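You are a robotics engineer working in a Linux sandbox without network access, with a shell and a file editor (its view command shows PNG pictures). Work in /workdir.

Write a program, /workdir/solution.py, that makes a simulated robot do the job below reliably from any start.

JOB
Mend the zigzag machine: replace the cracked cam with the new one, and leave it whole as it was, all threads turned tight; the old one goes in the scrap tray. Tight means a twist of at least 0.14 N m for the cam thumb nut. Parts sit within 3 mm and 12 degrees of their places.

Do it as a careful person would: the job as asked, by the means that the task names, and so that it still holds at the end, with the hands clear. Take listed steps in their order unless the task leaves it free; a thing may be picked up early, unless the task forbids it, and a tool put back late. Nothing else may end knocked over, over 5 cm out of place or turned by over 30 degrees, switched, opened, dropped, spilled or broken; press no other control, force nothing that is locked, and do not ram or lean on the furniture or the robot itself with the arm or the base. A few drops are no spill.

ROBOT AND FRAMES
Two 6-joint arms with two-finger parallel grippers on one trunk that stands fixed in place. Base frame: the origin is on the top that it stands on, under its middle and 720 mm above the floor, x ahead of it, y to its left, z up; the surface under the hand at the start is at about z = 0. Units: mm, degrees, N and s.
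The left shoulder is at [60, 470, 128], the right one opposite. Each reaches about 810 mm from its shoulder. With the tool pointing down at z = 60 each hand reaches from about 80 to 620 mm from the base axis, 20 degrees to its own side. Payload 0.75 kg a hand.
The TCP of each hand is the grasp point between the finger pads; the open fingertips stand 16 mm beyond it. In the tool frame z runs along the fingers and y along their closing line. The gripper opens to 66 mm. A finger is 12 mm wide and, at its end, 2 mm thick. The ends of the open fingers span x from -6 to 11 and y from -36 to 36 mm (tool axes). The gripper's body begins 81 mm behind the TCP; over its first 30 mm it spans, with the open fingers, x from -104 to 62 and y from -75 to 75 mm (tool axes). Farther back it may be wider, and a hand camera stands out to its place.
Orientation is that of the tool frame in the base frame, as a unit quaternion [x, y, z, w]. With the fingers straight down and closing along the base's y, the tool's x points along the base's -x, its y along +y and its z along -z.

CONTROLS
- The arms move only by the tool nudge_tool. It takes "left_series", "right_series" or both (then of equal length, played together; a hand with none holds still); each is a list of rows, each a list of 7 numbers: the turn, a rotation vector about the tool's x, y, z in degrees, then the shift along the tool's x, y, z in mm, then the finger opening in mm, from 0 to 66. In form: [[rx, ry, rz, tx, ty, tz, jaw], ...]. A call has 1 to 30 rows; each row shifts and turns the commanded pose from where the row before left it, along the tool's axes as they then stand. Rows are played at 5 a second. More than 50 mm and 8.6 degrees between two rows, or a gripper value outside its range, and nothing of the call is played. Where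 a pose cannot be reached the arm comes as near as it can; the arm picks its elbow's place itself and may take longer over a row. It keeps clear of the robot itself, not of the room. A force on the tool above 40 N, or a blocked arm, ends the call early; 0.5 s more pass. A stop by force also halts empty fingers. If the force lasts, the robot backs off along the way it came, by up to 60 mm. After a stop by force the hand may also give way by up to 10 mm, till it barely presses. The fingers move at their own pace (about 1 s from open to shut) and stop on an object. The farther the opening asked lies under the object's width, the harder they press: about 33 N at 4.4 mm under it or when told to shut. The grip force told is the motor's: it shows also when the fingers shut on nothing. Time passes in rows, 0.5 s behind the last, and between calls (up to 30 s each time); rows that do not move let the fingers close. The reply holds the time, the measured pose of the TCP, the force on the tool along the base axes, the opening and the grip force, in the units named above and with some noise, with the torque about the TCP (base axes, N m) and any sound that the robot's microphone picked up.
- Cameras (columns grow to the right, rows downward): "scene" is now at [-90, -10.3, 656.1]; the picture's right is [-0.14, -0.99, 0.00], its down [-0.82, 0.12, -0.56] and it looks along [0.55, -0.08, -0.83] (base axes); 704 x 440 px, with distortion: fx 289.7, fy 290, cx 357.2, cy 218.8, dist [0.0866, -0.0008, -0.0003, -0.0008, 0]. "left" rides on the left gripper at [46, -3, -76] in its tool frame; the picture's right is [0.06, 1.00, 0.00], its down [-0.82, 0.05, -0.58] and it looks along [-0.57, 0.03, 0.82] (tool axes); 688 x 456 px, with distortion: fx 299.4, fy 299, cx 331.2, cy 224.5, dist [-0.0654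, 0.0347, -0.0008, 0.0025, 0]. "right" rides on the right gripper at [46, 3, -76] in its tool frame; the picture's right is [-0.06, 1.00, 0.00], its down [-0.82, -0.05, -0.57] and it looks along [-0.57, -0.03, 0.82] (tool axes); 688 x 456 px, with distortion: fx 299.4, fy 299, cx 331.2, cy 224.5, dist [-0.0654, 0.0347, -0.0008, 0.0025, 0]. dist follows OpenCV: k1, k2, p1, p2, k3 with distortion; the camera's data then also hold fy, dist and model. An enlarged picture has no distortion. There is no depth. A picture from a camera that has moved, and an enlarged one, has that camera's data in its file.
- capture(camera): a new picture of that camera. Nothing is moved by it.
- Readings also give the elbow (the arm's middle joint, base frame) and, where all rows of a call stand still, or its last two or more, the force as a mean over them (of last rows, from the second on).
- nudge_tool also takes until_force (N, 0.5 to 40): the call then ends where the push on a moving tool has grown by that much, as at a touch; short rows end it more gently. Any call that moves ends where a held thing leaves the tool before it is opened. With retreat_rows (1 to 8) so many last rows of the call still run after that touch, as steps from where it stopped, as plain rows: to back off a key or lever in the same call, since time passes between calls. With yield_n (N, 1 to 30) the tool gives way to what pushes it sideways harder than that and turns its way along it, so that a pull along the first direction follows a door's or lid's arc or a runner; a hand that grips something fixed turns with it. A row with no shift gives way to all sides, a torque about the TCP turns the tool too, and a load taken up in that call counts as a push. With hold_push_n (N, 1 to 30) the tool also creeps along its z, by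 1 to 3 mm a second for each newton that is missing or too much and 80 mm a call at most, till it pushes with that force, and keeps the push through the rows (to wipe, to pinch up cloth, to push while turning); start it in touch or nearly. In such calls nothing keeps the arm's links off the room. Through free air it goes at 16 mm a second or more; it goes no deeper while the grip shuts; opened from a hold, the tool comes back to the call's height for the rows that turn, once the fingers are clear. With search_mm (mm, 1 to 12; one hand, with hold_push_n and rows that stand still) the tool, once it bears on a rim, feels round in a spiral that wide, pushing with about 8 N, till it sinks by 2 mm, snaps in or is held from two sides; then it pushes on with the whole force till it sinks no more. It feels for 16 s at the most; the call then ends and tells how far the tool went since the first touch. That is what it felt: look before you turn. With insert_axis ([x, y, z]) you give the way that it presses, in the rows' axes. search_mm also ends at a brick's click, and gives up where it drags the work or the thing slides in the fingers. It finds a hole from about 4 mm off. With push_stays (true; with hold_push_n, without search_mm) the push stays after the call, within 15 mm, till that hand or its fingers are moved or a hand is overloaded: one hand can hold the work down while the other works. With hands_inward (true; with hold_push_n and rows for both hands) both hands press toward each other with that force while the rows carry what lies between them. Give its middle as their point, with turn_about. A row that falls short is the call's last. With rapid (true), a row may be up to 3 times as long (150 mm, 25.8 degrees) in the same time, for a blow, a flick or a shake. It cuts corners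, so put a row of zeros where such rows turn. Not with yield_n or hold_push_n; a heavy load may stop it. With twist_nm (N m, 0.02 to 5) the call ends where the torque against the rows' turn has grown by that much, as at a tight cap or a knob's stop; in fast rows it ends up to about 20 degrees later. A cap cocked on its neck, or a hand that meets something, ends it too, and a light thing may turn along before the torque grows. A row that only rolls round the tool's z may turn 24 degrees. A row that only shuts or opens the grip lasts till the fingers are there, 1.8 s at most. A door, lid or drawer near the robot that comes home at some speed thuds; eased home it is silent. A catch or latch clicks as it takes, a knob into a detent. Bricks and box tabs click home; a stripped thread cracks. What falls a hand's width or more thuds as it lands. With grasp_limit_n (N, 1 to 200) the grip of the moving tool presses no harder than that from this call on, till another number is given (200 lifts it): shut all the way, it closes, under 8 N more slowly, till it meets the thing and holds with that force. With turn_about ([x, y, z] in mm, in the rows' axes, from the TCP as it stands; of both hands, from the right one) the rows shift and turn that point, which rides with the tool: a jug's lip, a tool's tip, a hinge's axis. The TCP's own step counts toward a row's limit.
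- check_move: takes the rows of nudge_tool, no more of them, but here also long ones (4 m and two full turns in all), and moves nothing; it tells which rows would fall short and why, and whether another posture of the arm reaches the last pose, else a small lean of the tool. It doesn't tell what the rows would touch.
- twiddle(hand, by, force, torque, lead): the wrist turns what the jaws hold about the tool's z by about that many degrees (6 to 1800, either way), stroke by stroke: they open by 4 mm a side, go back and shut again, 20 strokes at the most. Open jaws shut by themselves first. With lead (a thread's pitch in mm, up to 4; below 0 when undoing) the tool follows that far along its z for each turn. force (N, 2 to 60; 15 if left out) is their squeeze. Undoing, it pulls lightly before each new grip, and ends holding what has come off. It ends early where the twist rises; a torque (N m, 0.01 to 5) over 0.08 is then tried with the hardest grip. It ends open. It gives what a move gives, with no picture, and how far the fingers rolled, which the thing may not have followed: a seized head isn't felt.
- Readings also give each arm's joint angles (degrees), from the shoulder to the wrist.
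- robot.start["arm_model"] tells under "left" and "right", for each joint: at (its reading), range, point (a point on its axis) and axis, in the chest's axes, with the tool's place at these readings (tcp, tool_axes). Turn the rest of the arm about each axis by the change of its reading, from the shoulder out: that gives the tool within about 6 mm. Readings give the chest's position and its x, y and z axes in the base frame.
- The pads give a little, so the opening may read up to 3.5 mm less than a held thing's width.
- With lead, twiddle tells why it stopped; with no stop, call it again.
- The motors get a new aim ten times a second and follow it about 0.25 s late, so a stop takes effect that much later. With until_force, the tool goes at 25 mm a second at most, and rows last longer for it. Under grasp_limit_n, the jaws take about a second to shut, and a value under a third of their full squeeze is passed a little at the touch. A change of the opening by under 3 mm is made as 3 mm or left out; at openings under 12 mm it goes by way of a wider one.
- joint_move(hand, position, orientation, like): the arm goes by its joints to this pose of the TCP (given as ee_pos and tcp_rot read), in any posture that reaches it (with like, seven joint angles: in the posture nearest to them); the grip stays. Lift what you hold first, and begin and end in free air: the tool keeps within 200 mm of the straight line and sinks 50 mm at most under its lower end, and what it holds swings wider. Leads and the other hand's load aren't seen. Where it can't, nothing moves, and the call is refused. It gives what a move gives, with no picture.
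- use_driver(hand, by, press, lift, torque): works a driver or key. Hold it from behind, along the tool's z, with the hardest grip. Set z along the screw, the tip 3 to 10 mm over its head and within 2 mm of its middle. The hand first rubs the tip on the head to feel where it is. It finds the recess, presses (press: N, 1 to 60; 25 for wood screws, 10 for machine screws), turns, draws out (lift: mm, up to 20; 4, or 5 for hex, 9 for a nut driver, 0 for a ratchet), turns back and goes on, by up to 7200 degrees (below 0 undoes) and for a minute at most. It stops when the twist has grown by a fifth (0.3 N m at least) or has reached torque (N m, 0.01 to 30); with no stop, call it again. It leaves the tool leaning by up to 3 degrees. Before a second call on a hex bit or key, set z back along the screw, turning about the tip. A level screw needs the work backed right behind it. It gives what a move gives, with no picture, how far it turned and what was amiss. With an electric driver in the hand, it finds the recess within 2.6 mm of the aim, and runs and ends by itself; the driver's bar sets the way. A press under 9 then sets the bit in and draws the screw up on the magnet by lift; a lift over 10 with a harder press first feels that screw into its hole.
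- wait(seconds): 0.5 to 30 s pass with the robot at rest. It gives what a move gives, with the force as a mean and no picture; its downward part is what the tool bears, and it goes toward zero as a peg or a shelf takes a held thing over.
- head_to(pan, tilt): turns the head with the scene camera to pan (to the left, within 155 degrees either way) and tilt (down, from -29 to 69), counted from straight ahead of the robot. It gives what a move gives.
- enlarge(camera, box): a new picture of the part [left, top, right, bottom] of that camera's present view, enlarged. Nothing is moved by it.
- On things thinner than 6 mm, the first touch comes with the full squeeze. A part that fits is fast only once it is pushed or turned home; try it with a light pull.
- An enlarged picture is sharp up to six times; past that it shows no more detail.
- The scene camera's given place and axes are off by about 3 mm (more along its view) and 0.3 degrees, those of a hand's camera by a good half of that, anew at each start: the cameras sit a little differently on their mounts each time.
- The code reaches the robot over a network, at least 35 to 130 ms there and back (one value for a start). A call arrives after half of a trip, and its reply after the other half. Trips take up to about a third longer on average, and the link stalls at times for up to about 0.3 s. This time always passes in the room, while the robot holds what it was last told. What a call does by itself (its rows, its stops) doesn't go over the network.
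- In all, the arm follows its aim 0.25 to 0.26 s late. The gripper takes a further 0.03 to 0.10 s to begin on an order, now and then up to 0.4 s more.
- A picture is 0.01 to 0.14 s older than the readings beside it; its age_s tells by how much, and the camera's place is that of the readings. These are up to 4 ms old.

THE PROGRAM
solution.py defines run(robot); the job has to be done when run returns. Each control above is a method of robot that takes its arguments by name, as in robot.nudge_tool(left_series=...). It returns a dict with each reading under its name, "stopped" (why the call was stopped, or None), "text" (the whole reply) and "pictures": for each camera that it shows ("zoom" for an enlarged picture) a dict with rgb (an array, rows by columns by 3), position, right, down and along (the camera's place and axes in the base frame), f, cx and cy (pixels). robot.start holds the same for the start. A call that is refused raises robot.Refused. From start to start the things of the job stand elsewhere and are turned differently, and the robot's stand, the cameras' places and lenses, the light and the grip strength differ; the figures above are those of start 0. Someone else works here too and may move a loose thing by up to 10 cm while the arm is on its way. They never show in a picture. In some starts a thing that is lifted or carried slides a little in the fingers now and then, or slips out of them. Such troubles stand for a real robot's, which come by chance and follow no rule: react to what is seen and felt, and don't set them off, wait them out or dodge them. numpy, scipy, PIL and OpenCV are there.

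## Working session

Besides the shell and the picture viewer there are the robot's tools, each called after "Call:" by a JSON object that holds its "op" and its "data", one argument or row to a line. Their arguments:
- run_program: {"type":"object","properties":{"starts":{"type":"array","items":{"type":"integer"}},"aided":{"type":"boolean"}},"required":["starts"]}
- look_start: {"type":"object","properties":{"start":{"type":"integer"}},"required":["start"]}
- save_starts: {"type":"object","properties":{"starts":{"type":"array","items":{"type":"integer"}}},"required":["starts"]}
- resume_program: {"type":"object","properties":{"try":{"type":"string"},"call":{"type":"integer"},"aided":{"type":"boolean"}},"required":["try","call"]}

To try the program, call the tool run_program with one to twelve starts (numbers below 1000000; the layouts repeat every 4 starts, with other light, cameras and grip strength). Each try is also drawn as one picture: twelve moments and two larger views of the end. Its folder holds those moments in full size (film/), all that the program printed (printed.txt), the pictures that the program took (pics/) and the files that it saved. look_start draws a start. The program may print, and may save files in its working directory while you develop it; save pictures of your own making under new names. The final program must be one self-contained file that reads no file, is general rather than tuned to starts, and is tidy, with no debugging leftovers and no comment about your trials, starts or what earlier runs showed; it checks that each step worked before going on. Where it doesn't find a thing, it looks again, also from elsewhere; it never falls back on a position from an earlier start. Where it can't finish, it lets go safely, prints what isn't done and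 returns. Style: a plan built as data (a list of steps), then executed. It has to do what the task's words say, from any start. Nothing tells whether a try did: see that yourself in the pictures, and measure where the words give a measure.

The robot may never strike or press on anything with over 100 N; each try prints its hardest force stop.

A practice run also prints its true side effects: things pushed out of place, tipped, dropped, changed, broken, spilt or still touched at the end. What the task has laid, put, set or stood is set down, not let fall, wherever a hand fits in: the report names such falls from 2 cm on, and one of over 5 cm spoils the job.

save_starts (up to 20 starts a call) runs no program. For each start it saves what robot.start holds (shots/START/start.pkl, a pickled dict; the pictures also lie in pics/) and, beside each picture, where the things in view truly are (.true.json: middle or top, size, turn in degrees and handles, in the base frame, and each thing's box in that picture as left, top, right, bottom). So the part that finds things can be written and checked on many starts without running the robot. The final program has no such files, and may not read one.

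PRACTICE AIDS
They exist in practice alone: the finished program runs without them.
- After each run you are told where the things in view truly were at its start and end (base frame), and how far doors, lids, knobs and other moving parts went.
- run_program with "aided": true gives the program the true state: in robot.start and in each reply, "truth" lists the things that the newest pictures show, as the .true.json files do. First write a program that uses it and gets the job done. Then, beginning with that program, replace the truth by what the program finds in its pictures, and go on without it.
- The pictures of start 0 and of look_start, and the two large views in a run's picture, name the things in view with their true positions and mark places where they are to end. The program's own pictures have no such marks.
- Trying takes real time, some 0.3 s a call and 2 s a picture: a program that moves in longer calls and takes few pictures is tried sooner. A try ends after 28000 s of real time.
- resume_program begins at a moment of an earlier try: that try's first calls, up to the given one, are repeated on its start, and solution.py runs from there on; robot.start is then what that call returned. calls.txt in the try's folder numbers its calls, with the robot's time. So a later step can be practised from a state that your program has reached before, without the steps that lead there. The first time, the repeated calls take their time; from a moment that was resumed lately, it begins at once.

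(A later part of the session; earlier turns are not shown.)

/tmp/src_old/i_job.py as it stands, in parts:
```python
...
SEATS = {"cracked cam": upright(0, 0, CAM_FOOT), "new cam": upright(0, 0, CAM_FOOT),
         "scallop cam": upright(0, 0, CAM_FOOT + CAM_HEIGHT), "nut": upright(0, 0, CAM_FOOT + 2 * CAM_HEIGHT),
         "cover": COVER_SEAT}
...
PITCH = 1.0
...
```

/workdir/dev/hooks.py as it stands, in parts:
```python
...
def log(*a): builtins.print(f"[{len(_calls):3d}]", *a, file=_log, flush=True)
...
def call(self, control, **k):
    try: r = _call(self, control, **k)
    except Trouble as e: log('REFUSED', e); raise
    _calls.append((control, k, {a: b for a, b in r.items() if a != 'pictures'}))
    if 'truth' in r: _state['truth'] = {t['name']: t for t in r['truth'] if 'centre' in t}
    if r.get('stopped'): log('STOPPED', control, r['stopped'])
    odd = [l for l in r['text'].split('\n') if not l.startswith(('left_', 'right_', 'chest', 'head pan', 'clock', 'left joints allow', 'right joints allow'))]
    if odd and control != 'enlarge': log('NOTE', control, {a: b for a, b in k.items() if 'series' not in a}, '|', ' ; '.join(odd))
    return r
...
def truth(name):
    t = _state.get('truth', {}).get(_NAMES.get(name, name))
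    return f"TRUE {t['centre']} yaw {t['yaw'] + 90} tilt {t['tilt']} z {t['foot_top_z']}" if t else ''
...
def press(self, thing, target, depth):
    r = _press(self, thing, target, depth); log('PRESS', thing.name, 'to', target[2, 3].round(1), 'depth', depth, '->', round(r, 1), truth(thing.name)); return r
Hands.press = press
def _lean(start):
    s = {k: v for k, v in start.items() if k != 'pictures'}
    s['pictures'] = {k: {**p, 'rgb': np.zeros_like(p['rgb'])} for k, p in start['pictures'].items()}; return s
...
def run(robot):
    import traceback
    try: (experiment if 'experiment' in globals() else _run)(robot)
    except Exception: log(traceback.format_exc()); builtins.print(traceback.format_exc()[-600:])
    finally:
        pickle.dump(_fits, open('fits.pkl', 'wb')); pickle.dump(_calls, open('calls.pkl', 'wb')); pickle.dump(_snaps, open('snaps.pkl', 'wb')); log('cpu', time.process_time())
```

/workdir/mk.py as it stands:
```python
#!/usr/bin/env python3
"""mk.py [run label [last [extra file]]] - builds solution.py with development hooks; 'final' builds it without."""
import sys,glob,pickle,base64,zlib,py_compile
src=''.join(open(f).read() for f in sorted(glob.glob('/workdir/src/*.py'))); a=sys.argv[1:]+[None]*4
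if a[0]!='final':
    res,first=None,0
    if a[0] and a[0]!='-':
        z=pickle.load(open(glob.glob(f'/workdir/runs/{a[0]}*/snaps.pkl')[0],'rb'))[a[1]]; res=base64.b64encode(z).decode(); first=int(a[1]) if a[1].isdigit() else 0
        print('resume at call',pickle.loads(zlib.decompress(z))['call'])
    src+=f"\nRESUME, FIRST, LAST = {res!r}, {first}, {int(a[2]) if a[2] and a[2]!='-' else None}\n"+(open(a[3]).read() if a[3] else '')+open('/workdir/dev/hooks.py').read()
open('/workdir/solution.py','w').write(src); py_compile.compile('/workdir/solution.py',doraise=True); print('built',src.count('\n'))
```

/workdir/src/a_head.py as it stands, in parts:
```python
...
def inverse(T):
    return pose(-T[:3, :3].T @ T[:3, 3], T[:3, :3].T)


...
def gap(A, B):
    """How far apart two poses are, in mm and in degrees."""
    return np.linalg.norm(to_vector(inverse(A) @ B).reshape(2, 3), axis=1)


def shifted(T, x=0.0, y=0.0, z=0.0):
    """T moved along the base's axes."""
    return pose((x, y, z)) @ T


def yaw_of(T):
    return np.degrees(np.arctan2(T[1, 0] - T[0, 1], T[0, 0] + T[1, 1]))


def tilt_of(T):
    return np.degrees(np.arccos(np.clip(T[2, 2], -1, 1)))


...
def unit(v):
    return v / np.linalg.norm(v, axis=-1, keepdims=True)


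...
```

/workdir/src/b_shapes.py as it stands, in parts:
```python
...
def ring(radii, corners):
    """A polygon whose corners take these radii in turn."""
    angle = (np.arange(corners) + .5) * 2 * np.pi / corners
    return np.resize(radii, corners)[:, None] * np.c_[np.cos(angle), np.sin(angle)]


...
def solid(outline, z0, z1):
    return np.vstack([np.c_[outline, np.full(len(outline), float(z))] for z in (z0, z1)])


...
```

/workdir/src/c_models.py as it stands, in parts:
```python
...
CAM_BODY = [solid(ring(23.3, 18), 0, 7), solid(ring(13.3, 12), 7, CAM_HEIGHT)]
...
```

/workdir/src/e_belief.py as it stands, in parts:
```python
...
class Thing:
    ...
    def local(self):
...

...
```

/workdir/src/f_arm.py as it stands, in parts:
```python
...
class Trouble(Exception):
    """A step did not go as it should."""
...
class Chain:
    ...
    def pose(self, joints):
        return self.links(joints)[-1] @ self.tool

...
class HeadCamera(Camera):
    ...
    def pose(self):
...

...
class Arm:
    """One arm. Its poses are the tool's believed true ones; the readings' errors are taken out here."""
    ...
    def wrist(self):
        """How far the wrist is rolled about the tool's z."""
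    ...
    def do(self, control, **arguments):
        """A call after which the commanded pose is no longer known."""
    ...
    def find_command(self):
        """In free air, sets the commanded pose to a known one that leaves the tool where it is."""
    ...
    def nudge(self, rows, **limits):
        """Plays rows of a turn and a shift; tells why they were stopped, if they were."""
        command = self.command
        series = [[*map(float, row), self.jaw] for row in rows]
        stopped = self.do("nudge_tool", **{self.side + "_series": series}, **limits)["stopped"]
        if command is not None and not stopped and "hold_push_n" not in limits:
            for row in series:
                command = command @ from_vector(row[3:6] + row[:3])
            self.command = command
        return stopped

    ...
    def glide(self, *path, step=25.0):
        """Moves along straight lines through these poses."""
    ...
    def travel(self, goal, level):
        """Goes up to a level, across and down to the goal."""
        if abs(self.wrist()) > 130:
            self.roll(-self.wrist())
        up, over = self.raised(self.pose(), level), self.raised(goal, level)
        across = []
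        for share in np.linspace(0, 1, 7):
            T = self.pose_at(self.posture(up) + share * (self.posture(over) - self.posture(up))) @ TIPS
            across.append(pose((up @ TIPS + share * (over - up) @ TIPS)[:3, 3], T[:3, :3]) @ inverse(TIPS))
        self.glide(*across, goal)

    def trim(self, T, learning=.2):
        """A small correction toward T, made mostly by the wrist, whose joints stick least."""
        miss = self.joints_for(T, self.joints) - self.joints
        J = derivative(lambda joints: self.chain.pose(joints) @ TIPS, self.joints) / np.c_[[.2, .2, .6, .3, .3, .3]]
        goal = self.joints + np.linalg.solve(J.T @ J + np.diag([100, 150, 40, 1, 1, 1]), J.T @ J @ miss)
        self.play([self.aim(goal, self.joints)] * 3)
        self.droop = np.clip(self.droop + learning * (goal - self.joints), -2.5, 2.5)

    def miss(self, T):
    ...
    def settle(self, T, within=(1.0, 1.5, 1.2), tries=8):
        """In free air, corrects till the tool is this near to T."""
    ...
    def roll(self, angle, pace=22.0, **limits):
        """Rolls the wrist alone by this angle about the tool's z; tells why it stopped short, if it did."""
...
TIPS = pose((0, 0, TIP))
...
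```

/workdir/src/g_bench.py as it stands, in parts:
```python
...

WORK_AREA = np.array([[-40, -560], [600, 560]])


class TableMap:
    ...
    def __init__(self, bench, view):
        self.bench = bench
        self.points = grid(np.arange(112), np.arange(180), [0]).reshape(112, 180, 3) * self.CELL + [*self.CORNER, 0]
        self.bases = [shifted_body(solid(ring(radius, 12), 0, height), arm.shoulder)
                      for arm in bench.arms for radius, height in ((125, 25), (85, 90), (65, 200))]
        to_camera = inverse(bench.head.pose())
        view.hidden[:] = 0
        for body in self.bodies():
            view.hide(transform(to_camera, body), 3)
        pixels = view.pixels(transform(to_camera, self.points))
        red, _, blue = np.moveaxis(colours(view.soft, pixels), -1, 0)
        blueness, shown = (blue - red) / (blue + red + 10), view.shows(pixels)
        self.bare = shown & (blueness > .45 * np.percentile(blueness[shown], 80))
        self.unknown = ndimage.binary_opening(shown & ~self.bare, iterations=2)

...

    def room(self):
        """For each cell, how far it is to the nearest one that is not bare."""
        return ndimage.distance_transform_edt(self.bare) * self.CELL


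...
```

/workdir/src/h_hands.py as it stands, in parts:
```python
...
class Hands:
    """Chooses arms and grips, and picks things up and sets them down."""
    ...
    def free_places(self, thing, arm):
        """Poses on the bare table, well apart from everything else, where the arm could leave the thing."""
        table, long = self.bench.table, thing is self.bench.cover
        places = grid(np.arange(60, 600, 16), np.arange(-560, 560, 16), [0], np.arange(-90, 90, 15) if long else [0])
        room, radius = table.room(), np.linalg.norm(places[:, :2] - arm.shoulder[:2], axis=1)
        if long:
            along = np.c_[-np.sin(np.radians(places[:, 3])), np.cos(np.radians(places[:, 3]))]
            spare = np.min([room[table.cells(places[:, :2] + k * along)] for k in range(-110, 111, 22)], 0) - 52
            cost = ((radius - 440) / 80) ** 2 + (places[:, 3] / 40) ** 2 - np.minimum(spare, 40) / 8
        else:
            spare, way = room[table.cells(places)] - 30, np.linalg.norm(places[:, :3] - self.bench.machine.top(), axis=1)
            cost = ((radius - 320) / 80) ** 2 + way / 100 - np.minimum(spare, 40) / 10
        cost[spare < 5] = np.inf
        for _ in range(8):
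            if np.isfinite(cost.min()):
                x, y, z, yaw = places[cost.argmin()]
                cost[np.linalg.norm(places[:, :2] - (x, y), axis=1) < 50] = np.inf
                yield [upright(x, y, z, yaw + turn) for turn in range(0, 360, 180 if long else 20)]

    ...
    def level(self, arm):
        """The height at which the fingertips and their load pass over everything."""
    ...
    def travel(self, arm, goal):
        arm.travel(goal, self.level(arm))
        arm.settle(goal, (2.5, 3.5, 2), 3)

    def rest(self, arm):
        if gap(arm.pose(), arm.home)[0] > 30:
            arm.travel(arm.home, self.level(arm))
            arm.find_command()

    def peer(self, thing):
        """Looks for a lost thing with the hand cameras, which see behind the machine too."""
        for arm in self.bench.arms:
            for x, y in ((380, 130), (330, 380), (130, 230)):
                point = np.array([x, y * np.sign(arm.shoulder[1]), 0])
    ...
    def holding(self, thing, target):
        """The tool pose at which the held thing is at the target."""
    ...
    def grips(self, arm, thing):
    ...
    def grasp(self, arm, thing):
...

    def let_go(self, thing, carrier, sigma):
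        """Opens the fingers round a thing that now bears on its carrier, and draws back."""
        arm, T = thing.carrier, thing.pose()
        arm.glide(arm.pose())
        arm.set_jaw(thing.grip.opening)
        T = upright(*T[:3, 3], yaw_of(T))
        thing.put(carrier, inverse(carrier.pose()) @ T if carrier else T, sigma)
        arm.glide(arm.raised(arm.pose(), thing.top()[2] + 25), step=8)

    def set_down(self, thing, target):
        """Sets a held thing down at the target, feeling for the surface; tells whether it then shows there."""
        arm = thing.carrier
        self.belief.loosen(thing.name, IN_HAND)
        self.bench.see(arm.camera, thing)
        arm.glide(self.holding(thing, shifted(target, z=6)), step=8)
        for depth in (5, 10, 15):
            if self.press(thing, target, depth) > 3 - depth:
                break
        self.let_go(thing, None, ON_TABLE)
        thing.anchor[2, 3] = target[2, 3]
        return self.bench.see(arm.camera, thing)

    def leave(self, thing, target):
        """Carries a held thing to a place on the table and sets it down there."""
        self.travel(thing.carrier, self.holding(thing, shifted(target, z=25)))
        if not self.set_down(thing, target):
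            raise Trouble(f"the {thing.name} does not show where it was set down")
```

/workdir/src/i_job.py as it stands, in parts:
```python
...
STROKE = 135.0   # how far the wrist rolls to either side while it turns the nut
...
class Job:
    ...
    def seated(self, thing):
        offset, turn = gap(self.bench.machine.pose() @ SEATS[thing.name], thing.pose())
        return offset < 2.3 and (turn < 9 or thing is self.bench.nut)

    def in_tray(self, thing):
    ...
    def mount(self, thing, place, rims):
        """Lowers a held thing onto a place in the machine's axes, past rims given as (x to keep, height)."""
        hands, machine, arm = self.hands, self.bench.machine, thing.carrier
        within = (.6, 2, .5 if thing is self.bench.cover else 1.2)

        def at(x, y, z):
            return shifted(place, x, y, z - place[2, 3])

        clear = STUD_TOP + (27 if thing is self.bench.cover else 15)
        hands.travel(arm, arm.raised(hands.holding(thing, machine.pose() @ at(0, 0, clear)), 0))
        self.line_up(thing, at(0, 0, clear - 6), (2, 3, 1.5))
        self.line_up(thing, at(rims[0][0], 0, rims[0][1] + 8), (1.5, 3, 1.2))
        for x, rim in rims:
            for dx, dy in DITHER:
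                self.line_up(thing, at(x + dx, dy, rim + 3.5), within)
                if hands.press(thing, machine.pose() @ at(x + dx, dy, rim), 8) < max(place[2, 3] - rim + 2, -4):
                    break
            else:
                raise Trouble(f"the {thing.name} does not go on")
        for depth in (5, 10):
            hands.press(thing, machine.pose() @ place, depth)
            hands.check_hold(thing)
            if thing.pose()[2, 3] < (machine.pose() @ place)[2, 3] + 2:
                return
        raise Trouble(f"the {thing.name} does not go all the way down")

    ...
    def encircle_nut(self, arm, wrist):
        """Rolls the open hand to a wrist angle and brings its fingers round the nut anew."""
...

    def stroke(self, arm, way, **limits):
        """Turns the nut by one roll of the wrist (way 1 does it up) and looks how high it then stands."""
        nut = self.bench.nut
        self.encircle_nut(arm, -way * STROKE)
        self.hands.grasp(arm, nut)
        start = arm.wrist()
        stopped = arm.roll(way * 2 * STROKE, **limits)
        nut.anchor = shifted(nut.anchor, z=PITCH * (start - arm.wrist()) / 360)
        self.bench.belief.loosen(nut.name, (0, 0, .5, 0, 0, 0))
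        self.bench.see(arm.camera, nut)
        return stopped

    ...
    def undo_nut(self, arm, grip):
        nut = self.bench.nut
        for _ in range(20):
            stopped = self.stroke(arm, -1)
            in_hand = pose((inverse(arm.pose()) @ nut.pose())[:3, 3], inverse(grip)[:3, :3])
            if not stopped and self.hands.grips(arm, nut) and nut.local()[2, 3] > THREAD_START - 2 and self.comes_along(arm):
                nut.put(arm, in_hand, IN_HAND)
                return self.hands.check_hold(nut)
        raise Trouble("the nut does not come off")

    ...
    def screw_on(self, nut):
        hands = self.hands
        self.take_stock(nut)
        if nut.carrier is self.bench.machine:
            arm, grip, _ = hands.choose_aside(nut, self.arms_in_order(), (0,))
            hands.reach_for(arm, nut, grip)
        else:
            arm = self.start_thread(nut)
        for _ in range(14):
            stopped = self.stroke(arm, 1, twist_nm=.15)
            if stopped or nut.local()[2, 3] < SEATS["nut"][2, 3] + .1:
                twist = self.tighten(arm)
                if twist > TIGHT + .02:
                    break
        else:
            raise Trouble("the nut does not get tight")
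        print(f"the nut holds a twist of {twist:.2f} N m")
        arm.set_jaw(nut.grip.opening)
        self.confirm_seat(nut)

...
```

```bash
cd /workdir; python3 - <<'E'
import re
def sub(f,a,b):
    s=open(f).read(); assert s.count(a)==1,(f,a,s.count(a)); open(f,'w').write(s.replace(a,b))
f='src/f_arm.py'
sub(f,'''        stopped = self.do("nudge_tool", **{self.side + "_series": series}, **limits)["stopped"]
        if command is not None and not stopped and "hold_push_n" not in limits:
''','''        reply = self.do("nudge_tool", **{self.side + "_series": series}, **limits)
        stopped = reply["stopped"] or ("a pose is out of reach" if "out of reach" in reply["text"] else None)
        if command is not None and not stopped:
''')
sub(f,'''        if abs(self.wrist()) > 130:
            self.roll(-self.wrist())
''','''        if abs(self.wrist()) > 130:
            self.glide(shifted(self.pose(), z=np.clip(level - (self.pose() @ TIPS)[2, 3], 0, 20)), step=8)
            self.roll(-self.wrist())
''')
sub(f,'''        self.droop = np.clip(self.droop + learning * (goal - self.joints), -2.5, 2.5)
''','''        self.droop = np.clip(self.droop + learning * np.clip(goal - self.joints, -1, 1), -2.5, 2.5)
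''')
f='src/g_bench.py'
sub(f,'''                      for arm in bench.arms for radius, height in ((125, 25), (85, 90), (65, 200))]
''','''                      for arm in bench.arms for radius, height in ((125, 25), (85, 90), (65, 200))] + [POLE]
''')
sub(f,'''WORK_AREA = np.array([[-40, -560], [600, 560]])
''','''WORK_AREA = np.array([[-40, -560], [600, 560]])
POLE = solid(ring(55, 12), 0, 600)
''')
sub(f,'''    def room(self):
''','''    def give_up(self, point):
        """Counts the table round a point as taken."""
        self.bare &= np.linalg.norm(self.points[..., :2] - point[:2], axis=-1) > 30

    def room(self):
''')
f='src/h_hands.py'
sub(f,"np.arange(60, 600, 16)","np.arange(172, 600, 16)")
sub(f,'''        arm.travel(goal, self.level(arm))
        arm.settle(goal, (2.5, 3.5, 2), 3)

    def rest(self, arm):
        if gap(arm.pose(), arm.home)[0] > 30:
            arm.travel(arm.home, self.level(arm))
            arm.find_command()
''','''        arm.travel(goal, self.level(arm))
        if gap(arm.pose(), goal)[0] > 20:
            arm.find_command()
            raise Trouble(f"the {arm.side} arm does not arrive where it is sent")
        arm.settle(goal, (2.5, 3.5, 2), 3)

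    def rest(self, arm):
        for _ in range(2):
            if gap(arm.pose(), arm.home)[0] > 30:
                arm.travel(arm.home, self.level(arm))
                arm.find_command()
''')
sub(f,'''    def let_go(self, thing, carrier, sigma):
''','''    def wiggle(self, thing, target, depth, swing=4.0):
        """Like press, but slides the thing to and fro on what it bears on, so that it can drop in."""
        off = unit(thing.pose()[:2, 3] - target[:2, 3])
        across = off[::-1] * (1, -1)
        path = [shifted(target, *swing * way, -depth) for way in (-off, 0 * off, across, -across, 0 * off, off, 0 * off)]
        thing.carrier.glide(*(self.holding(thing, T) for T in path), step=2)
        return thing.pose()[2, 3] - target[2, 3]

    def let_go(self, thing, carrier, sigma):
''')
sub(f,'''            if self.press(thing, target, depth) > 3 - depth:
                break
''','''            height = self.press(thing, target, depth)
            if height > 3 - depth:
                break
        if height > 12:
            raise Trouble(f"the {thing.name} does not get down to where it is to be left")
''')
sub(f,'''        self.travel(thing.carrier, self.holding(thing, shifted(target, z=25)))
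''','''        self.bench.table.give_up(target[:3, 3])
        self.travel(thing.carrier, self.holding(thing, shifted(target, z=25)))
''')
f='src/i_job.py'
sub(f,'''        offset, turn = gap(self.bench.machine.pose() @ SEATS[thing.name], thing.pose())
        return offset < 2.3 and (turn < 9 or thing is self.bench.nut)
''','''        """Whether a thing sits in its place; a cam on its shaft can only be high by a whole rim, so it has more room."""
        off = inverse(self.bench.machine.pose() @ SEATS[thing.name]) @ thing.pose()
        return (np.linalg.norm(off[:2, 3]) < 3 and abs(off[2, 3]) < (4.5 if thing.body is CAM_BODY else 2.5)
                and tilt_of(off) < 5 and (abs(yaw_of(off)) < 10 or thing is self.bench.nut))
''')
sub(f,'''                if hands.press(thing, machine.pose() @ at(x + dx, dy, rim), 8) < max(place[2, 3] - rim + 2, -4):
                    break
''','''                target, past = machine.pose() @ at(x + dx, dy, rim), max(place[2, 3] - rim + 2, -3)
                if hands.press(thing, target, 8) < past or hands.wiggle(thing, target, 7) < past:
                    break
''')
sub(f,'''            if thing.pose()[2, 3] < (machine.pose() @ place)[2, 3] + 2:
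''','''            if thing.pose()[2, 3] < (machine.pose() @ place)[2, 3] + (3.5 if thing.body is CAM_BODY else 2):
''')
sub(f,'''    def stroke(self, arm, way, **limits):
        """Turns the nut by one roll of the wrist (way 1 does it up) and looks how high it then stands."""
        nut = self.bench.nut
        self.encircle_nut(arm, -way * STROKE)
        self.hands.grasp(arm, nut)
        start = arm.wrist()
        stopped = arm.roll(way * 2 * STROKE, **limits)
''','''    def stroke(self, arm, way):
        """Turns the nut by one roll of the wrist (way 1 does it up) and looks how high it then stands.

        Near its seat it is turned slowly and only till the twist rises; tells whether that happened.
        """
        nut = self.bench.nut
        self.encircle_nut(arm, -way * STROKE)
        self.hands.grasp(arm, nut)
        start, stopped = arm.wrist(), None
        free = (nut.local()[2, 3] - SEATS["nut"][2, 3] - .5) * 360 / PITCH
        fast = 2 * STROKE if way < 0 else np.clip(free, 0, 2 * STROKE)
        if fast > 0:
            stopped = arm.roll(way * fast, twist_nm=.3 if way < 0 else .12)
        while way > 0 and not stopped and arm.wrist() < STROKE - 10:
            stopped = arm.roll(min(STROKE - arm.wrist(), 110), pace=5, twist_nm=.08)
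        if not self.hands.grips(arm, nut):
            raise Trouble("the fingers slid off the nut")
''')
sub(f,'''            if not stopped and self.hands.grips(arm, nut) and nut.local()''','''            if not stopped and nut.local()''')
sub(f,'''            stopped = self.stroke(arm, 1, twist_nm=.15)
            if stopped or nut.local()[2, 3] < SEATS["nut"][2, 3] + .1:
''','''            if self.stroke(arm, 1) or nut.local()[2, 3] < SEATS["nut"][2, 3] - .5:
''')
f='dev/hooks.py'
sub(f,'''def _lean(start):''','''_wiggle = Hands.wiggle
def wiggle(self, thing, target, depth):
    r = _wiggle(self, thing, target, depth); log('WIGGLE', thing.name, 'to', target[2, 3].round(1), 'depth', depth, '->', round(r, 1), truth(thing.name)); return r
Hands.wiggle = wiggle
_plays = []; _play = Arm.play
def play(self, aims):
    import sys
    before, droop = self.joints, self.droop; _play(self, aims)
    _plays.append(dict(call=len(_calls), side=self.side, aims=np.array(aims), before=before, after=self.joints, droop=droop, jaw=self.jaw, stack=[sys._getframe(k).f_code.co_name for k in range(1, 5)], F=self.link.readings[self.side + '_contact_force']))
Arm.play = play
def _lean(start):''')
sub(f,"log('cpu', time.process_time())","pickle.dump(_plays, open('plays.pkl', 'wb')); log('cpu', time.process_time())")
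sub(f,"'right joints allow'))]","'right joints allow', 'stops so far'))]")
E
./mk.py
```

```text
built 1653
```

Call:
{"op": "run_program", "data": {
  "starts": [5,6,7,8,9,10],
  "aided": true
}}

```text
start 5: the program ran to its end; ended at 689 s after 491 calls; force stops 0; side effects: none; picture: runs/023_start5/film.png
truly, at the start (base frame, mm): new cam middle [165.0, 320.0, 8.0], turned -65.0 degrees; top cover middle [195.0, 57.0, 230.0], turned -90.0 degrees; scrap tray top [145.0, -260.0, 4.0], turned -90.0 degrees; leaflet middle [425.0, -315.0, 133.0], turned -81.0 degrees; fabric bolt middle [360.0, -800.0, 203.0], turned -91.0 degrees; scrap tray middle [145.0, -260.0, 13.0], turned -90.0 degrees
truly, at the end (base frame, mm): top cover middle [195.0, 58.0, 230.0], turned -90.0 degrees; cracked cam middle [150.0, -255.0, 12.0], turned -111.0 degrees; scrap tray top [145.0, -260.0, 4.0], turned -90.0 degrees; leaflet middle [425.0, -315.0, 133.0], turned -81.0 degrees; fabric bolt middle [360.0, -800.0, 203.0], turned -91.0 degrees; scrap tray middle [145.0, -260.0, 13.0], turned -90.0 degrees
screw the thumb nut on tight: the fingers slid off the nut
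the nut holds a twist of 0.24 N m
Done: the new cam is in, the machine is whole and the cracked cam lies in the tray.

start 6: the program ran to its end; ended at 742 s after 546 calls; force stops 0; side effects: none; picture: runs/023_start6/film.png
truly, at the start (base frame, mm): new cam middle [165.0, 320.0, 8.0], turned -65.0 degrees; top cover middle [195.0, 57.0, 230.0], turned -90.0 degrees; scrap tray top [145.0, -260.0, 4.0], turned -90.0 degrees; leaflet middle [464.0, -315.0, 133.0], turned -74.0 degrees; fabric bolt middle [360.0, -800.0, 203.0], turned -91.0 degrees; scrap tray middle [145.0, -260.0, 13.0], turned -90.0 degrees
truly, at the end (base frame, mm): top cover middle [196.0, 57.0, 230.0], turned -90.0 degrees; cracked cam middle [149.0, -258.0, 12.0], turned -111.0 degrees; scrap tray top [145.0, -260.0, 4.0], turned -90.0 degrees; leaflet middle [464.0, -315.0, 133.0], turned -74.0 degrees; fabric bolt middle [360.0, -800.0, 203.0], turned -91.0 degrees; scrap tray middle [145.0, -260.0, 13.0], turned -90.0 degrees
screw the thumb nut on tight: the fingers slid off the nut
the nut holds a twist of 0.17 N m
Done: the new cam is in, the machine is whole and the cracked cam lies in the tray.

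start 7: the program ran to its end; ended at 825 s after 594 calls; force stops 0; side effects: none; picture: runs/023_start7/film.png
truly, at the start (base frame, mm): new cam middle [165.0, 320.0, 8.0], turned -65.0 degrees; top cover middle [195.0, 57.0, 230.0], turned -90.0 degrees; scrap tray top [145.0, -260.0, 4.0], turned -90.0 degrees; leaflet middle [427.0, -336.0, 133.0], turned -93.0 degrees; fabric bolt middle [360.0, -800.0, 203.0], turned -91.0 degrees; scrap tray middle [145.0, -260.0, 13.0], turned -90.0 degrees
truly, at the end (base frame, mm): top cover middle [195.0, 58.0, 230.0], turned -90.0 degrees; cracked cam middle [148.0, -253.0, 12.0], turned -109.0 degrees; scrap tray top [145.0, -260.0, 4.0], turned -90.0 degrees; leaflet middle [427.0, -336.0, 133.0], turned -93.0 degrees; fabric bolt middle [360.0, -800.0, 203.0], turned -91.0 degrees; scrap tray middle [145.0, -260.0, 13.0], turned -90.0 degrees
take the cover off: the left arm was stopped: stopped in row 8 (left hand): the held thing left the tool; the commanded pose is now the measured one
the nut holds a twist of 0.16 N m
Done: the new cam is in, the machine is whole and the cracked cam lies in the tray.

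start 8: the program ran to its end; ended at 729 s after 513 calls; force stops 0; side effects: none; picture: runs/023_start8/film.png
truly, at the start (base frame, mm): new cam middle [165.0, 320.0, 8.0], turned -65.0 degrees; top cover middle [195.0, 57.0, 230.0], turned -90.0 degrees; scrap tray top [145.0, -260.0, 4.0], turned -90.0 degrees; leaflet middle [411.0, -307.0, 133.0], turned -86.0 degrees; fabric bolt middle [360.0, -800.0, 203.0], turned -91.0 degrees; scrap tray middle [145.0, -260.0, 13.0], turned -90.0 degrees
truly, at the end (base frame, mm): top cover middle [195.0, 57.0, 230.0], turned -90.0 degrees; cracked cam middle [148.0, -256.0, 12.0], turned -112.0 degrees; scrap tray top [145.0, -260.0, 4.0], turned -90.0 degrees; leaflet middle [411.0, -307.0, 133.0], turned -86.0 degrees; fabric bolt middle [360.0, -800.0, 203.0], turned -91.0 degrees; scrap tray middle [145.0, -260.0, 13.0], turned -90.0 degrees
screw the thumb nut on tight: the fingers slid off the nut
the nut holds a twist of 0.21 N m
Done: the new cam is in, the machine is whole and the cracked cam lies in the tray.

start 9: the program ran to its end; ended at 657 s after 473 calls; force stops 0; side effects: none; picture: runs/023_start9/film.png
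truly, at the start (base frame, mm): new cam middle [165.0, 320.0, 8.0], turned -65.0 degrees; top cover middle [195.0, 57.0, 230.0], turned -90.0 degrees; scrap tray top [145.0, -260.0, 4.0], turned -90.0 degrees; leaflet middle [425.0, -315.0, 133.0], turned -81.0 degrees; fabric bolt middle [360.0, -800.0, 203.0], turned -91.0 degrees; scrap tray middle [145.0, -260.0, 13.0], turned -90.0 degrees
truly, at the end (base frame, mm): top cover middle [196.0, 57.0, 230.0], turned -90.0 degrees; cracked cam middle [148.0, -255.0, 12.0], turned -111.0 degrees; scrap tray top [145.0, -260.0, 4.0], turned -90.0 degrees; leaflet middle [425.0, -315.0, 133.0], turned -81.0 degrees; fabric bolt middle [360.0, -800.0, 203.0], turned -91.0 degrees; scrap tray middle [145.0, -260.0, 13.0], turned -90.0 degrees
the nut holds a twist of 0.18 N m
Done: the new cam is in, the machine is whole and the cracked cam lies in the tray.

start 10: the program ran to its end; ended at 728 s after 501 calls; force stops 0; side effects: none; picture: runs/023_start10/film.png
truly, at the start (base frame, mm): new cam middle [165.0, 320.0, 8.0], turned -65.0 degrees; top cover middle [195.0, 57.0, 230.0], turned -90.0 degrees; scrap tray top [145.0, -260.0, 4.0], turned -90.0 degrees; leaflet middle [464.0, -315.0, 133.0], turned -74.0 degrees; fabric bolt middle [360.0, -800.0, 203.0], turned -91.0 degrees; scrap tray middle [145.0, -260.0, 13.0], turned -90.0 degrees
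truly, at the end (base frame, mm): top cover middle [195.0, 58.0, 230.0], turned -90.0 degrees; cracked cam middle [150.0, -260.0, 12.0], turned -111.0 degrees; scrap tray top [145.0, -260.0, 4.0], turned -90.0 degrees; leaflet middle [464.0, -315.0, 133.0], turned -74.0 degrees; fabric bolt middle [360.0, -800.0, 203.0], turned -91.0 degrees; scrap tray middle [145.0, -260.0, 13.0], turned -90.0 degrees
screw the thumb nut on tight: the fingers slid off the nut
the nut holds a twist of 0.25 N m
Done: the new cam is in, the machine is whole and the cracked cam lies in the tray.
```

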